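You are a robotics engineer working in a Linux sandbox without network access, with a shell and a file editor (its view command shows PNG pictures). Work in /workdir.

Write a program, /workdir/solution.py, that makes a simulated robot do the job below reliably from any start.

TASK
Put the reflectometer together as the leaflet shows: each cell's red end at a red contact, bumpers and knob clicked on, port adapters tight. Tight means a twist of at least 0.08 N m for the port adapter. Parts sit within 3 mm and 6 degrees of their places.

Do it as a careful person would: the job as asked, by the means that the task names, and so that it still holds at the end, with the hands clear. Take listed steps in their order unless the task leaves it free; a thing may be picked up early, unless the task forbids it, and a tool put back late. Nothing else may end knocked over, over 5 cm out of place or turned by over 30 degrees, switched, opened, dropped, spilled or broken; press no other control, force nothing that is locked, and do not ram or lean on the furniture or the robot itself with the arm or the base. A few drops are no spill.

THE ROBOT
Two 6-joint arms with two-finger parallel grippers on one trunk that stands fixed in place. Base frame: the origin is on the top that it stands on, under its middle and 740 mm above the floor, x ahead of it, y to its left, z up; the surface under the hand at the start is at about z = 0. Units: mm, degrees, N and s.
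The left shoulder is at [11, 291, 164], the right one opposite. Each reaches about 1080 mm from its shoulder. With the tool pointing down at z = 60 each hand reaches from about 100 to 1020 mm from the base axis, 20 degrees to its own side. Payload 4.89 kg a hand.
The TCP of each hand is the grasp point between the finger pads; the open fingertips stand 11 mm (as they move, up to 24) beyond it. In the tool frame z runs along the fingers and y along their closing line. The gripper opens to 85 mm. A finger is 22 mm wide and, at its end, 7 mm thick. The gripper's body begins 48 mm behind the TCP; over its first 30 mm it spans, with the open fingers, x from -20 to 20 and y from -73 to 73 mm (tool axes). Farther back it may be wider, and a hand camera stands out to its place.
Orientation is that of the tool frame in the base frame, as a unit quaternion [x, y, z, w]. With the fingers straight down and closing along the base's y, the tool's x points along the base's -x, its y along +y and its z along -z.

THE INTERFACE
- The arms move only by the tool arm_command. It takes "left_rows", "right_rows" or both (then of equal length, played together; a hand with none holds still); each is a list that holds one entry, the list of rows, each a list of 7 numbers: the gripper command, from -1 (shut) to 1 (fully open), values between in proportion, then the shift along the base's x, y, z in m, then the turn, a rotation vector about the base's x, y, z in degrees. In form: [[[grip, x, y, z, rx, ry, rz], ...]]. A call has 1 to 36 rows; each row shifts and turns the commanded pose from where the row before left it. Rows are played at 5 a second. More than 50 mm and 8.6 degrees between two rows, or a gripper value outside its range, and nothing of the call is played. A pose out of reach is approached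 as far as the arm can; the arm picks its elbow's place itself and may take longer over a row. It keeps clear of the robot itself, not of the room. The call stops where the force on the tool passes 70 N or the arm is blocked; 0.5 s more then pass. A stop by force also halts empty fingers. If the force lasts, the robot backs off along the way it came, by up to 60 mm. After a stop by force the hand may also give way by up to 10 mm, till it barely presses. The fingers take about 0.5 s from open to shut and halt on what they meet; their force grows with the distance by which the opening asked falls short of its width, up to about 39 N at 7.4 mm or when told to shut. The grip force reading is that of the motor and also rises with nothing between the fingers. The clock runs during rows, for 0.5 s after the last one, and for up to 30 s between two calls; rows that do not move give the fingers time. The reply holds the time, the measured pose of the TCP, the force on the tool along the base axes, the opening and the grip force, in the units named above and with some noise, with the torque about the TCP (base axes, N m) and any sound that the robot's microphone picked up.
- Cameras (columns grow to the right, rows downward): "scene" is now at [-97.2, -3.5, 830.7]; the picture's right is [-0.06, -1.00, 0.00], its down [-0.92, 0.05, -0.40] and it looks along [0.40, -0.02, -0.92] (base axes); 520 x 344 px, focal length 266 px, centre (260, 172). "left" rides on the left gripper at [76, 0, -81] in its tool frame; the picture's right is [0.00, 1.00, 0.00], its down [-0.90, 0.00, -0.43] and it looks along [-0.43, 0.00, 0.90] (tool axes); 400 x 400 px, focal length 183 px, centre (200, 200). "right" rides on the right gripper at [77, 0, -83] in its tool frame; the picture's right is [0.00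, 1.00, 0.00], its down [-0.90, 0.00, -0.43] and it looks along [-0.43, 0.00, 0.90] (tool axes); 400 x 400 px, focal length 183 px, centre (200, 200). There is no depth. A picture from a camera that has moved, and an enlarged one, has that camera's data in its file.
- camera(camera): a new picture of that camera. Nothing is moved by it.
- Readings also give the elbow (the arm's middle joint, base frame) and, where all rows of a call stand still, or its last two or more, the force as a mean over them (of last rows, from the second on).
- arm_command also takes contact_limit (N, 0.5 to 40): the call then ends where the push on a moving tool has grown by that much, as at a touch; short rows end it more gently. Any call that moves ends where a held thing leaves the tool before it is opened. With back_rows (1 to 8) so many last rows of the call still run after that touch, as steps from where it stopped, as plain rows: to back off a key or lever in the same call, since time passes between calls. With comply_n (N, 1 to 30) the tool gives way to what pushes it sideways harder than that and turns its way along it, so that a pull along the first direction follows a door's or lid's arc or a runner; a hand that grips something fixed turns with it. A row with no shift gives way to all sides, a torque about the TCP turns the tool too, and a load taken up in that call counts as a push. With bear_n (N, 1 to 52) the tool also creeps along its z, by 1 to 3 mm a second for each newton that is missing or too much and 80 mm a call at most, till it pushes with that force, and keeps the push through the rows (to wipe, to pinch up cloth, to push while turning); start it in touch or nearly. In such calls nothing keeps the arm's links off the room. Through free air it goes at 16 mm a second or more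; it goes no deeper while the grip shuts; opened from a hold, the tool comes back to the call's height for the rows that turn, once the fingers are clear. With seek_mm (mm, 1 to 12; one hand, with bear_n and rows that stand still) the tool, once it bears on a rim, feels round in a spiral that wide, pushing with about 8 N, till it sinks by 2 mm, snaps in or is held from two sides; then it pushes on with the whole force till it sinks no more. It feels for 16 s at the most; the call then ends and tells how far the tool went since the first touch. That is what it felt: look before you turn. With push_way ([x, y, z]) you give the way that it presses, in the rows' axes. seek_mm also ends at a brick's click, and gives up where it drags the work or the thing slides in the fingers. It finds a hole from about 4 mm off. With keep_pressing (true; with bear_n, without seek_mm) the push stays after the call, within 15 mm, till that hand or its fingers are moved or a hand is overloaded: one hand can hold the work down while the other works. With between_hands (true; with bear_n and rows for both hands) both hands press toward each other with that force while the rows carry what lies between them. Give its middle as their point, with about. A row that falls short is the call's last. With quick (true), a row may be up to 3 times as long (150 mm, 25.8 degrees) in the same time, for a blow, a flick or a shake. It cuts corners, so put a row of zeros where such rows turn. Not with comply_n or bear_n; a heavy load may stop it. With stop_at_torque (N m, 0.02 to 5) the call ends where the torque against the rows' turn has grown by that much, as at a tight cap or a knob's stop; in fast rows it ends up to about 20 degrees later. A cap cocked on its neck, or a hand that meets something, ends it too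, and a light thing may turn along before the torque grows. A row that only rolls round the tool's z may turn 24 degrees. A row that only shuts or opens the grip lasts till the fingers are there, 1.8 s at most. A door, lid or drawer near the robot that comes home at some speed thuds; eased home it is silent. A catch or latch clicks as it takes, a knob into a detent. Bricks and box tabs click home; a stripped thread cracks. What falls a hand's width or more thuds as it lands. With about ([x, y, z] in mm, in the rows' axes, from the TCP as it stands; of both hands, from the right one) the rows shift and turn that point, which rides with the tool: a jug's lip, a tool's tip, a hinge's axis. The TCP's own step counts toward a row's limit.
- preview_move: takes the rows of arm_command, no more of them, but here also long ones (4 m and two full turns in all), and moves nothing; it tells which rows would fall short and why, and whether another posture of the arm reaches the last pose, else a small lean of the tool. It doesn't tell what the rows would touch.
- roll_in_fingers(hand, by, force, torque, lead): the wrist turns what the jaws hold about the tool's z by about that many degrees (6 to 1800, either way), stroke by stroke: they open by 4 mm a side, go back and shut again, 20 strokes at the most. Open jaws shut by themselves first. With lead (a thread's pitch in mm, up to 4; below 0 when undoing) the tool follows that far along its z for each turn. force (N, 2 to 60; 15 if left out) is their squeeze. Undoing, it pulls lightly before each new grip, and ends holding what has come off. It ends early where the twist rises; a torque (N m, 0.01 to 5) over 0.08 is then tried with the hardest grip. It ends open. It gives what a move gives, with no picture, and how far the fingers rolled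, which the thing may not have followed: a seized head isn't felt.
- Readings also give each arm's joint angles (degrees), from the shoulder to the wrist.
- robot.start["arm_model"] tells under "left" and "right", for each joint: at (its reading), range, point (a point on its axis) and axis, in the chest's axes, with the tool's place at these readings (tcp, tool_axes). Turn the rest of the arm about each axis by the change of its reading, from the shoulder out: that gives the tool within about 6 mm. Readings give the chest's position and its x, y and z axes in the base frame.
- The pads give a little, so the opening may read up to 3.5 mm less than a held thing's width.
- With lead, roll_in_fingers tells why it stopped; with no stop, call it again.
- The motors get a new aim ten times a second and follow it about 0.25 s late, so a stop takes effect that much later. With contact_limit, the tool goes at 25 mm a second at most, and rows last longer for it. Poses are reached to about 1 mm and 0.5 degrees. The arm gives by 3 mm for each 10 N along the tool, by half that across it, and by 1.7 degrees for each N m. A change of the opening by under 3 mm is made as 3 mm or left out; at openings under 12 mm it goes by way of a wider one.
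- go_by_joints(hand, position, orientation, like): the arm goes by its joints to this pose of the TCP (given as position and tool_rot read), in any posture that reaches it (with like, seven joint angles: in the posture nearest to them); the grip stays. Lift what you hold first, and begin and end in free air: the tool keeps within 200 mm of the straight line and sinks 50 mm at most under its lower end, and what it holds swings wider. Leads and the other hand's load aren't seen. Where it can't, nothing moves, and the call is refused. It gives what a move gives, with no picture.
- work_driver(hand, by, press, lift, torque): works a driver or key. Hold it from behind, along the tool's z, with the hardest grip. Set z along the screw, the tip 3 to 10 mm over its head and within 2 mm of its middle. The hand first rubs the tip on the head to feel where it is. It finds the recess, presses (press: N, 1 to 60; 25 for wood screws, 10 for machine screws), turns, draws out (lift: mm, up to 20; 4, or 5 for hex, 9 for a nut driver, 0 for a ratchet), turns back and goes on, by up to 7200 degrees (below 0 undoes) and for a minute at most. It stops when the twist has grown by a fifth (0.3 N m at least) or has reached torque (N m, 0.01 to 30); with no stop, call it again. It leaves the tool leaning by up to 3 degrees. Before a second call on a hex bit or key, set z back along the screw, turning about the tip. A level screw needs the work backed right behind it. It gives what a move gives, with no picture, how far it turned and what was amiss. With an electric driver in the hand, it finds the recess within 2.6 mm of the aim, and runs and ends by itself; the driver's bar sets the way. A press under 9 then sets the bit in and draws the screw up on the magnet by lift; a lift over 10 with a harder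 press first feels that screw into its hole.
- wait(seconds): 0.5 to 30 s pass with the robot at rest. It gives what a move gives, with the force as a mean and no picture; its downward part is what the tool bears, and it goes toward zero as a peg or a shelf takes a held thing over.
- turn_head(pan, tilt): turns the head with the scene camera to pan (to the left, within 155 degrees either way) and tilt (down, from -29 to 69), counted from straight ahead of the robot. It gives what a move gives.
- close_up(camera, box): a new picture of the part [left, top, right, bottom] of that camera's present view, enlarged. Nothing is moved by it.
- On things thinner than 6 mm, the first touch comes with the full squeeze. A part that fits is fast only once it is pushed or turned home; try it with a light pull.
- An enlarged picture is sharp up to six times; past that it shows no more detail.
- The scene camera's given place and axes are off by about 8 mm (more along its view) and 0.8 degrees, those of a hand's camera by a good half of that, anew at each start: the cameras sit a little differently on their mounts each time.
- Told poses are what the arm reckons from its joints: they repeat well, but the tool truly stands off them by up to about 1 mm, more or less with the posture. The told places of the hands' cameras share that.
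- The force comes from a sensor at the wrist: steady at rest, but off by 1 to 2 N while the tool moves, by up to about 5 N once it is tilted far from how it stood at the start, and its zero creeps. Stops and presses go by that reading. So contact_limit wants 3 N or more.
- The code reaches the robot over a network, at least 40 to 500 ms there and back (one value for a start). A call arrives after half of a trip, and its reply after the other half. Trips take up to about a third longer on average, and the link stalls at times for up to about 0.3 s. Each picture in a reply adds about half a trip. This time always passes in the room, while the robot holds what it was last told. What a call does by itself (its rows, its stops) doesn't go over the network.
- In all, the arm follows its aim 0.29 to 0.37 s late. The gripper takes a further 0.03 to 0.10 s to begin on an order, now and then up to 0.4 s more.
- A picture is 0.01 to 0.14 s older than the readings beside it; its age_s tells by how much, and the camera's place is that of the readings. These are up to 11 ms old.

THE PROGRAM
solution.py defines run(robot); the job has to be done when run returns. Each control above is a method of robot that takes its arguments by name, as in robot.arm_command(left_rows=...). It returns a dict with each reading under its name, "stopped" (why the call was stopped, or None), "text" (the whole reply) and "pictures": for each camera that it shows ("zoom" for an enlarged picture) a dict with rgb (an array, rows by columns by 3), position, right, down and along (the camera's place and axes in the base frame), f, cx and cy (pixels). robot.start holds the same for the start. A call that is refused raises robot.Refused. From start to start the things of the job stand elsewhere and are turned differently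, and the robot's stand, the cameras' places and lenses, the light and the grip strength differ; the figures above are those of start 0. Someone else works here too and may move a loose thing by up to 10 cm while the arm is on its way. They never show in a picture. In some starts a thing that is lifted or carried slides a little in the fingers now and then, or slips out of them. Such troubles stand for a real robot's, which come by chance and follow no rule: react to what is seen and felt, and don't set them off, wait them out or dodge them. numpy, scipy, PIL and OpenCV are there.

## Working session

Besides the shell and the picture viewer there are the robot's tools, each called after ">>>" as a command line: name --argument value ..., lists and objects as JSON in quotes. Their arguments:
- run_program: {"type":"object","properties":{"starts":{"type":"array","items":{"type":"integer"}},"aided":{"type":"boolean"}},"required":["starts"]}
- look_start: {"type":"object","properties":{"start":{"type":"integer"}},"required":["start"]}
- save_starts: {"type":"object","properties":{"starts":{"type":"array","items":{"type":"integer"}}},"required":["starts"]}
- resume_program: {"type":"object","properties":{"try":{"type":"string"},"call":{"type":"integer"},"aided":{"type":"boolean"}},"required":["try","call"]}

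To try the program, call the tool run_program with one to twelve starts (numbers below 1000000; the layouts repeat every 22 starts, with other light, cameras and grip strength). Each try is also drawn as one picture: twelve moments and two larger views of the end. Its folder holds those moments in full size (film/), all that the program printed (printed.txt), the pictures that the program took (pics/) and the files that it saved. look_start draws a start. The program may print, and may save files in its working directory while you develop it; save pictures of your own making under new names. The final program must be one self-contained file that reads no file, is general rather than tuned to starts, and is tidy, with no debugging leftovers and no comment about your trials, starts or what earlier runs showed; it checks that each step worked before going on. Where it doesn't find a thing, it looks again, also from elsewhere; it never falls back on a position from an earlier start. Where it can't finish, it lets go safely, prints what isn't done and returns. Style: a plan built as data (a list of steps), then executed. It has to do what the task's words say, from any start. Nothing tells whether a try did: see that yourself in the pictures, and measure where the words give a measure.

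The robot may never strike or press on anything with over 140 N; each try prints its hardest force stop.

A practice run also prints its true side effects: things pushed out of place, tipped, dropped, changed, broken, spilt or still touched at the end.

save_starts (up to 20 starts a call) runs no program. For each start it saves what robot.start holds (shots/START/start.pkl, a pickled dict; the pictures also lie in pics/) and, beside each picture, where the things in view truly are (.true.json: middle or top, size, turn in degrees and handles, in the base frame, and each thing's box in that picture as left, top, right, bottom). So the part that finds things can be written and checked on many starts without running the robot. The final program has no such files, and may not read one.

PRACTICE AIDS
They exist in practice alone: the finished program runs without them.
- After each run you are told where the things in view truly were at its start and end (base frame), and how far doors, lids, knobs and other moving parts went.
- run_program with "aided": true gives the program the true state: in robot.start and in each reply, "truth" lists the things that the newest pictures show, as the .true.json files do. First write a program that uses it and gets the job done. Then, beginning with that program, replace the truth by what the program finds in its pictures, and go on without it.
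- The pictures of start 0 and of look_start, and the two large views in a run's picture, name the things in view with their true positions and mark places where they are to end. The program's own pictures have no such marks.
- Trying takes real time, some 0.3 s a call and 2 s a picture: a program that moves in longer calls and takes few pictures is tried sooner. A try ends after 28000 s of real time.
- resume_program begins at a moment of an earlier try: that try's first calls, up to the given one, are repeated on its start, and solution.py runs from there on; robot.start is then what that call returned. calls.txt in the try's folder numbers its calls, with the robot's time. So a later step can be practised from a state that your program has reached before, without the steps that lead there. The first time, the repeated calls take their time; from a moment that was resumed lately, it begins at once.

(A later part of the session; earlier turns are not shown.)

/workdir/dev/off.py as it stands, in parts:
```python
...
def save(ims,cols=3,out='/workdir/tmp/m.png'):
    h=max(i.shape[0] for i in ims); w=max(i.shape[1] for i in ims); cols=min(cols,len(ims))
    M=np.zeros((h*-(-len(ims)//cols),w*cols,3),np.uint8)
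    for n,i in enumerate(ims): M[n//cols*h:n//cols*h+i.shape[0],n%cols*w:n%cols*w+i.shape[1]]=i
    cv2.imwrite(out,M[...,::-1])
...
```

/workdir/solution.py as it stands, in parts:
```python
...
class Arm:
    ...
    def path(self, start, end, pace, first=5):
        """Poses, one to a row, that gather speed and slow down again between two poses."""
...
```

View /workdir/tmp/m_board.png

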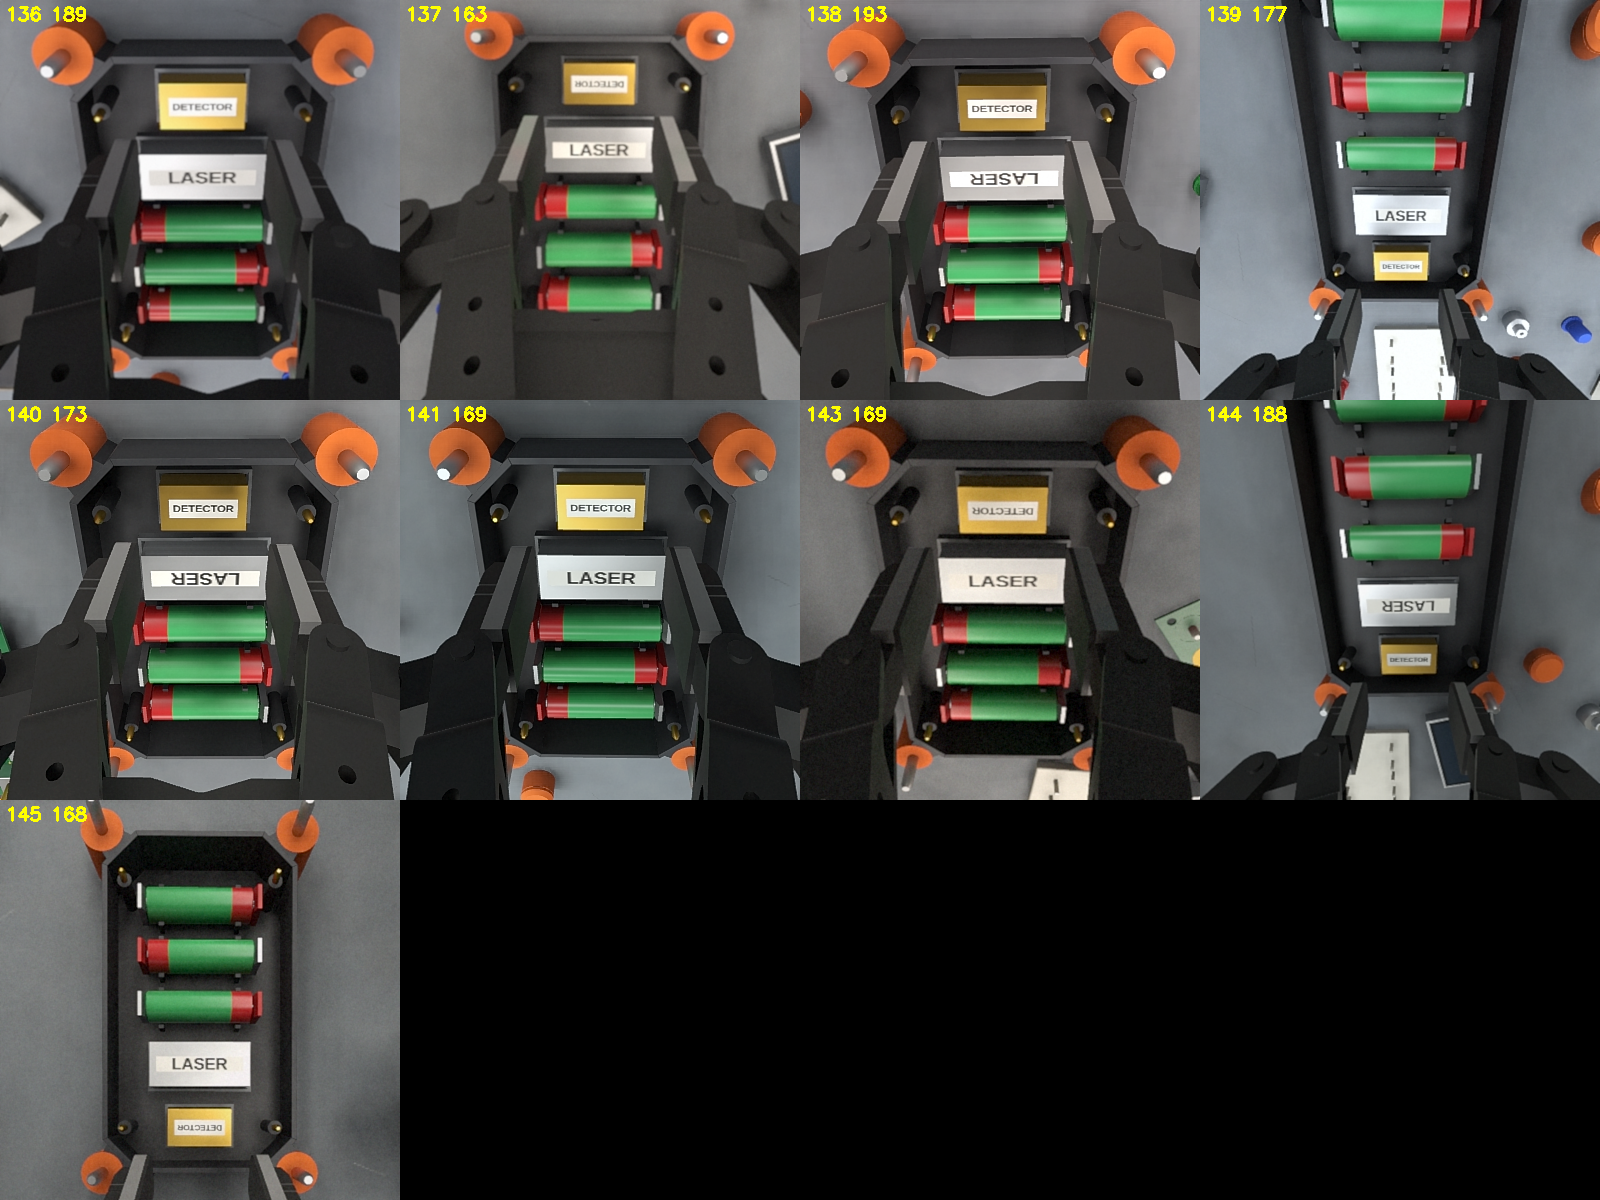

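View /workdir/tmp/m_end.png

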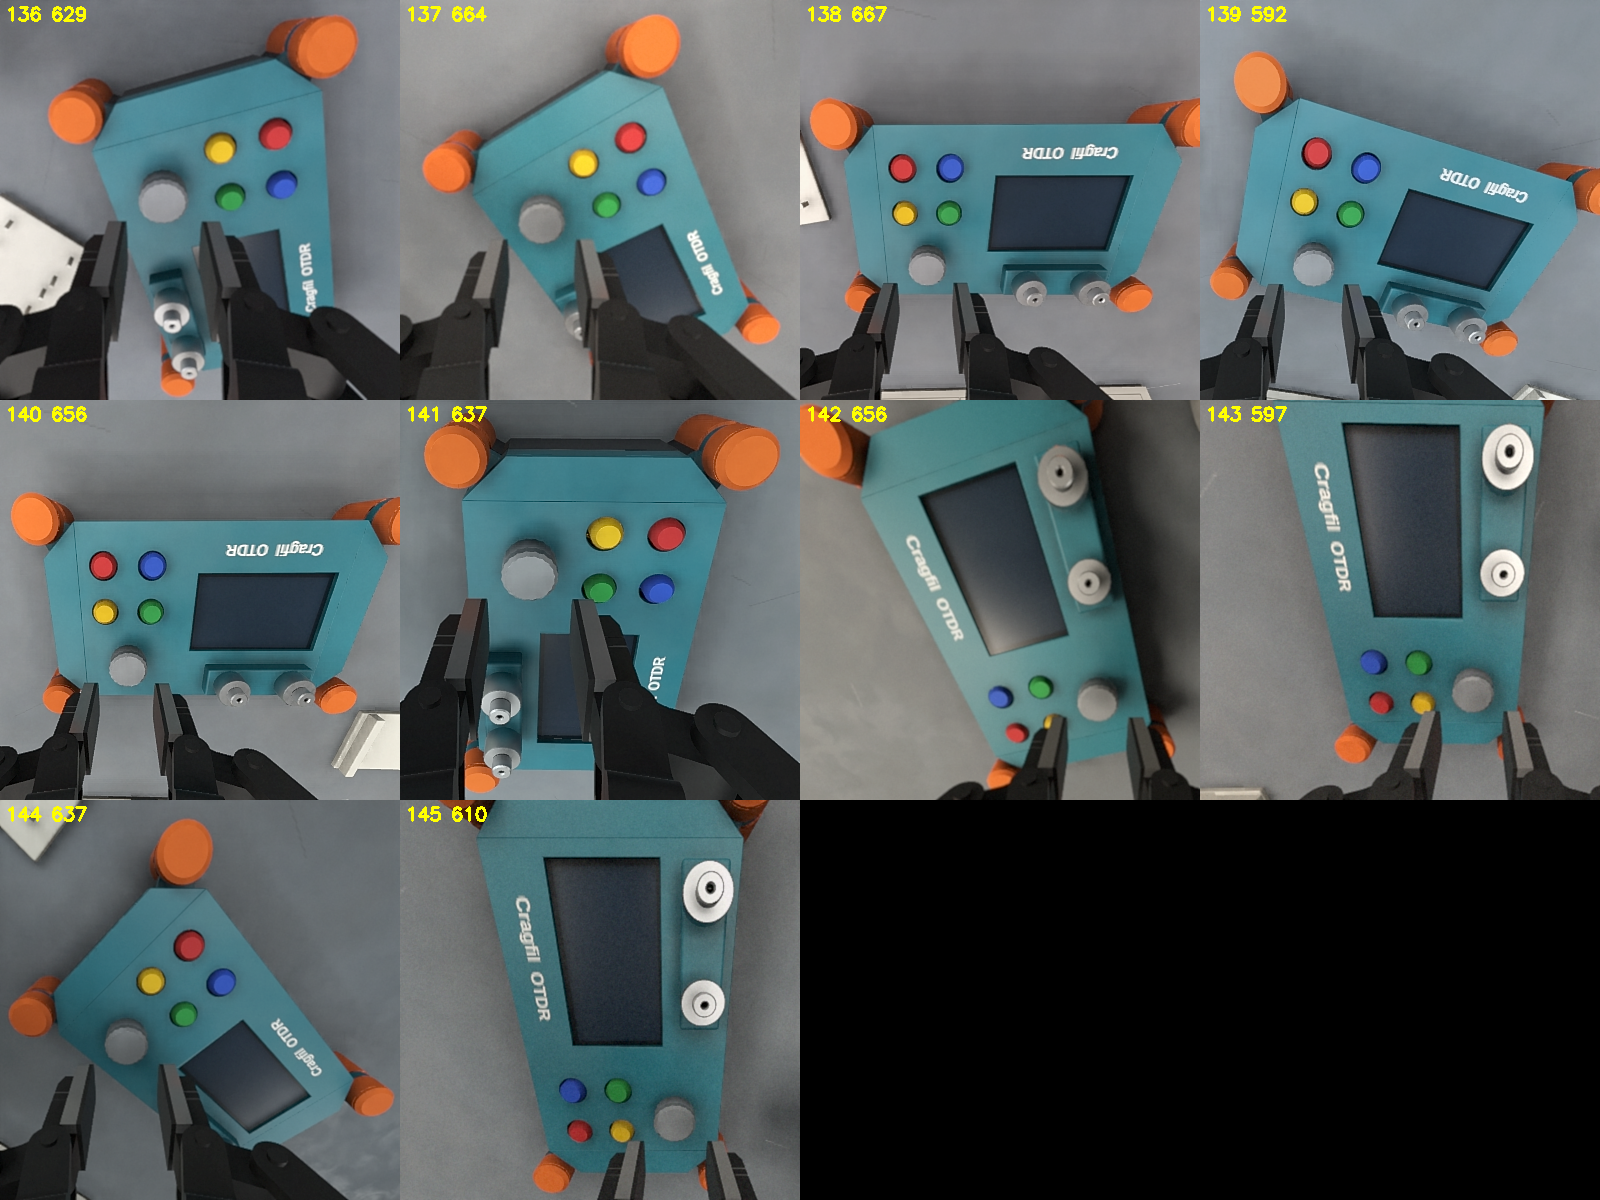

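View /workdir/runs/038_start140/film.png

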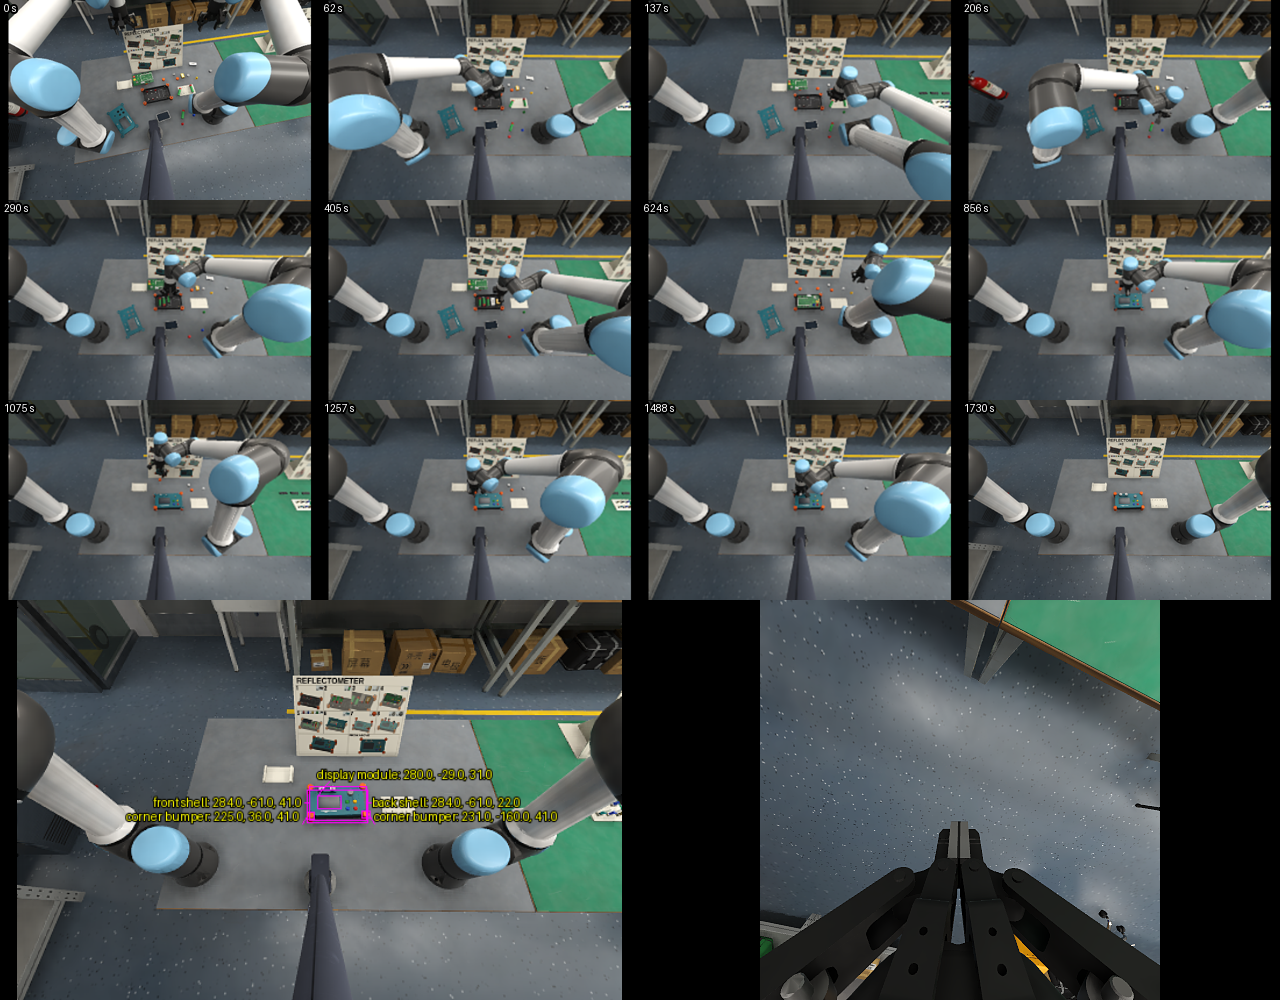

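```bash
cd /workdir && python3 - <<'E'
import glob,os,numpy as np,cv2
from PIL import Image
def ps(s): return sorted(glob.glob('runs/038_start%d/pics/*.png'%s),key=lambda p:int(os.path.basename(p).split('_')[0]))
def lab(p):
    im=np.array(Image.open(p).convert('RGB').resize((260,260))); im=(255*(im/255)**.8).astype(np.uint8)
    cv2.putText(im,p.split('start')[1][:3]+' '+os.path.basename(p)[:3],(5,18),0,.5,(255,255,0),2); return im
a=ps(142); i=[k for k,p in enumerate(a) if 'scene' in p and k>8][0]
sel=a[i-12:i]+ps(137)[-9:-3]+ps(144)[-9:-3]
ims=[lab(p) for p in sel]
Image.fromarray(np.vstack([np.hstack(ims[i:i+6]) for i in range(0,24,6)])).save('tmp/m_rest.png')
E
md5sum solution.py runs/03[78]_*/solution.py | cut -c1-32 | sort | uniq -c
echo slips; grep -l slipped runs/03[78]_*/printed.txt | wc -l; cat runs/03[78]_*/printed.txt | grep -c slipped
echo empty; grep -l 'shut to' runs/03[78]_*/printed.txt; cat runs/03[78]_*/printed.txt | sort | uniq -c
```

```text
     23 4bd9ef380a07f75aba4c78dad90276bd
slips
8
10
empty
runs/037_start133/printed.txt
runs/038_start138/printed.txt
runs/038_start140/printed.txt
runs/038_start144/printed.txt
runs/038_start145/printed.txt
     22 The reflectometer is together.
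      1 Trying again: the blue key cap does not lie as it seemed to.
      1 Trying again: the cell does not lie as it seemed to.
      1 Trying again: the cell slipped out of the fingers.
      1 Trying again: the corner bumper does not lie as it seemed to.
      1 Trying again: the corner bumper slipped out of the fingers.
      1 Trying again: the detector module slipped out of the fingers.
      1 Trying again: the fingers shut to 0.0 mm on the blue key cap.
      1 Trying again: the fingers shut to 0.0 mm on the corner bumper.
      3 Trying again: the fingers shut to 0.0 mm on the port adapter.
      2 Trying again: the front shell slipped out of the fingers.
      1 Trying again: the jog knob slipped out of the fingers.
      1 Trying again: the keypad board slipped out of the fingers.
      2 Trying again: the laser module slipped out of the fingers.
      4 Trying again: the port adapter does not lie as it seemed to.
      1 Trying again: the port adapter slipped out of the fingers.
      1 Trying again: the work was not where it had been.
```

View /workdir/tmp/m_rest.png

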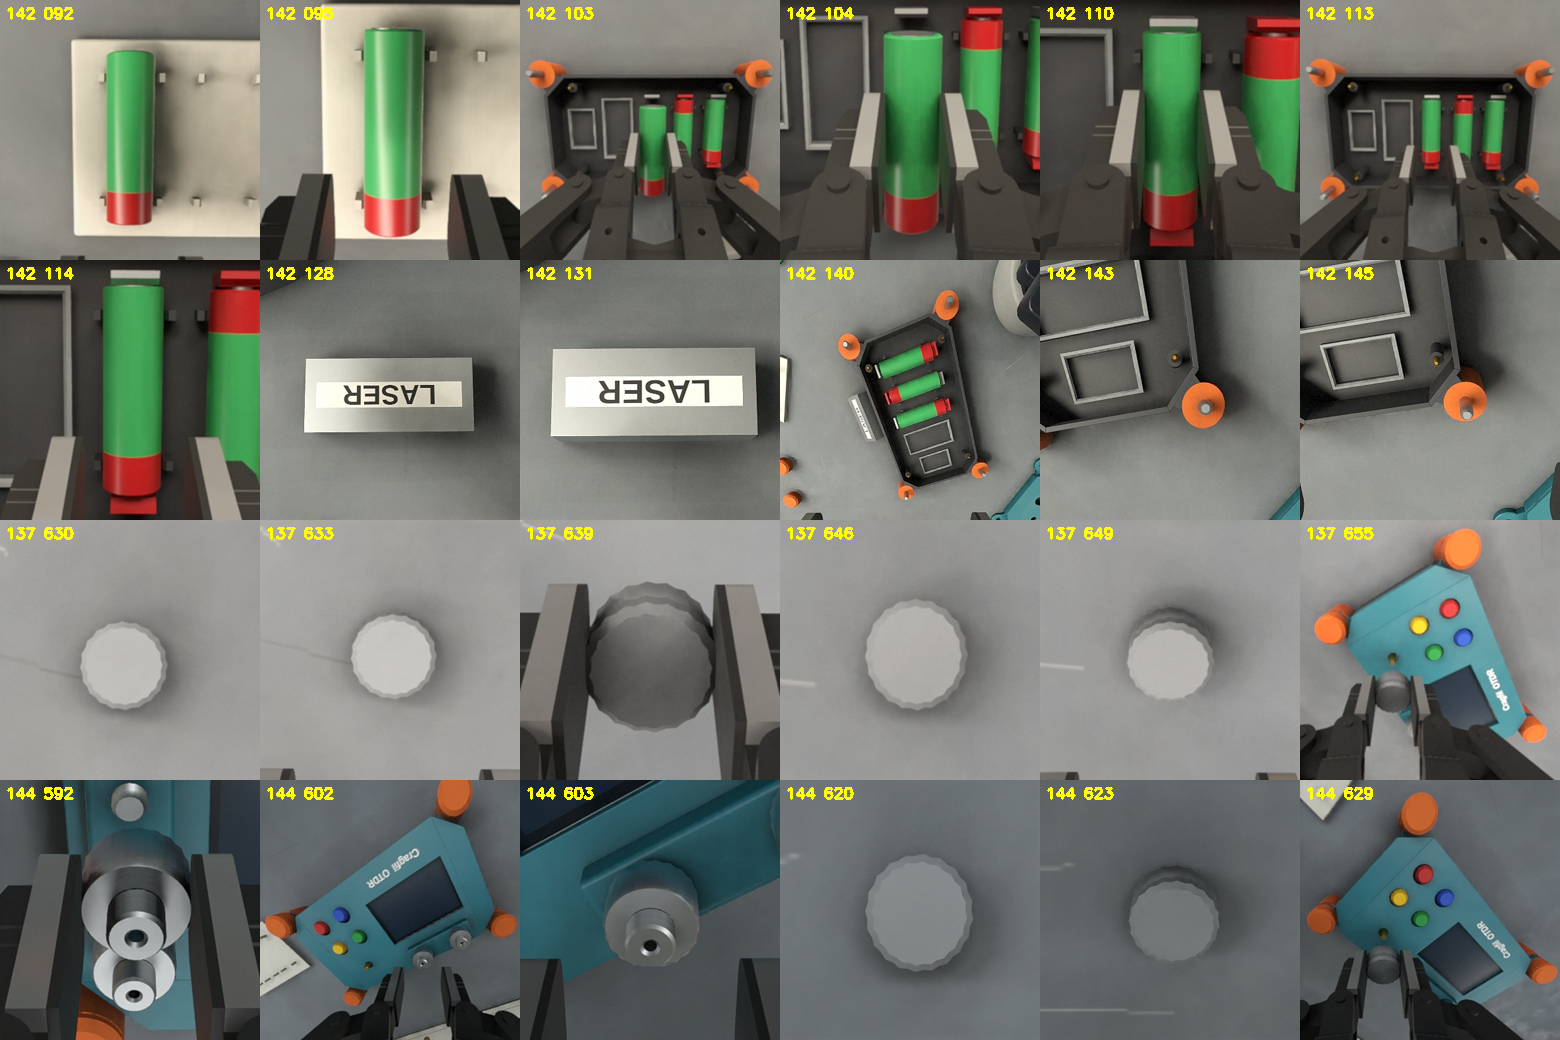

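```bash
cd /workdir && python3 - <<'E'
import glob,os,numpy as np,cv2
from PIL import Image
def ps(s): return sorted(glob.glob('runs/03[78]_start%d/pics/*.png'%s),key=lambda p:int(os.path.basename(p).split('_')[0]))
def lab(p):
    im=np.array(Image.open(p).convert('RGB').resize((380,380))); im=(255*(im/255)**.8).astype(np.uint8)
    cv2.putText(im,p.split('start')[1][:3]+' '+os.path.basename(p)[:3],(5,18),0,.5,(255,255,0),2); return im
a=ps(142); i=[k for k,p in enumerate(a) if 'scene' in p and k>8][-2]
b=ps(132); j=[k for k,p in enumerate(b) if 'scene' in p and k>8][0]
sel=[a[i-9],a[i-2]]+ps(137)[-11:-9]+b[j-4:j]
ims=[lab(p) for p in sel]
Image.fromarray(np.vstack([np.hstack(ims[i:i+4]) for i in range(0,8,4)])).save('tmp/m_rest2.png')
E
```

```text
(no output)
```

View /workdir/tmp/m_rest2.png

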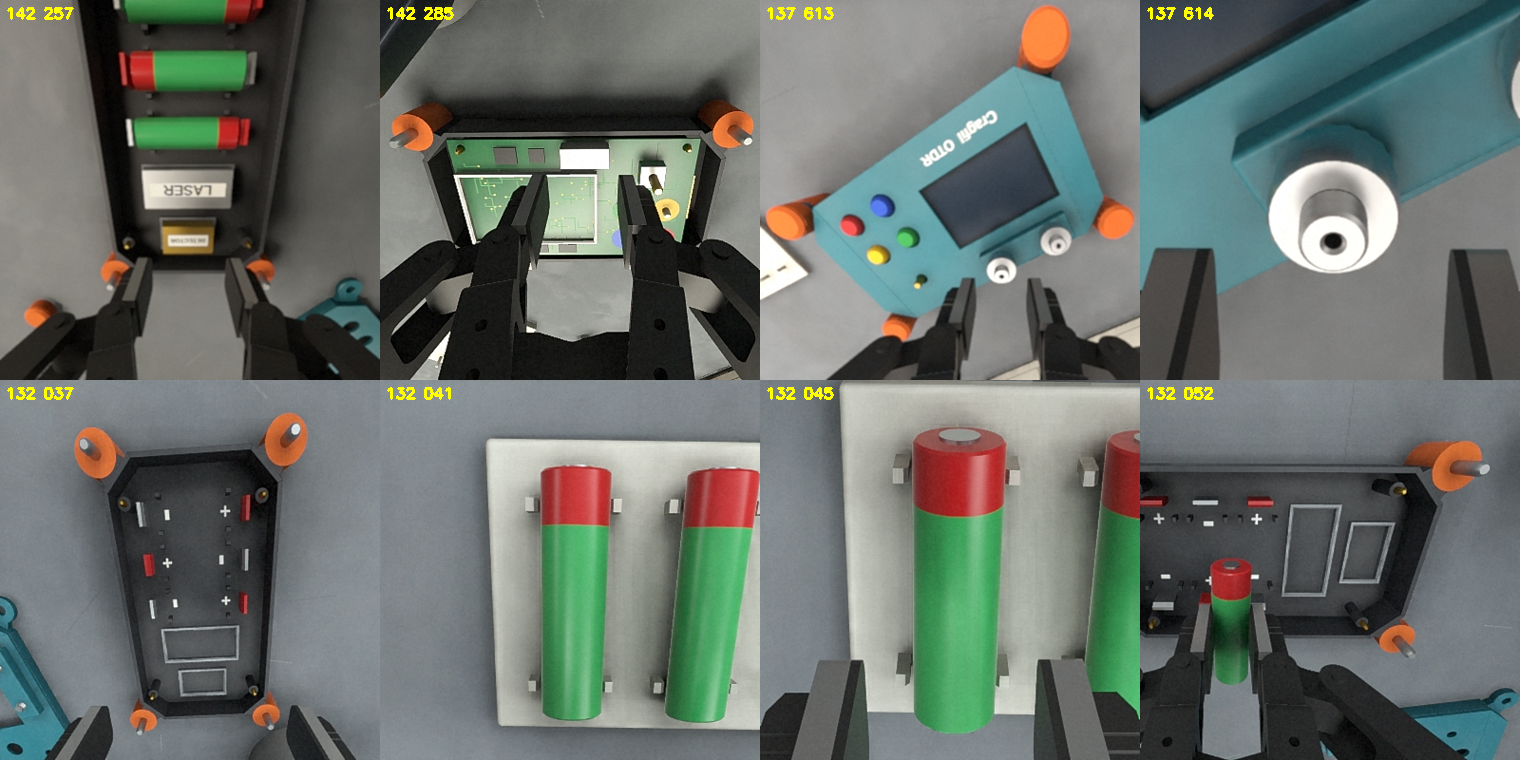

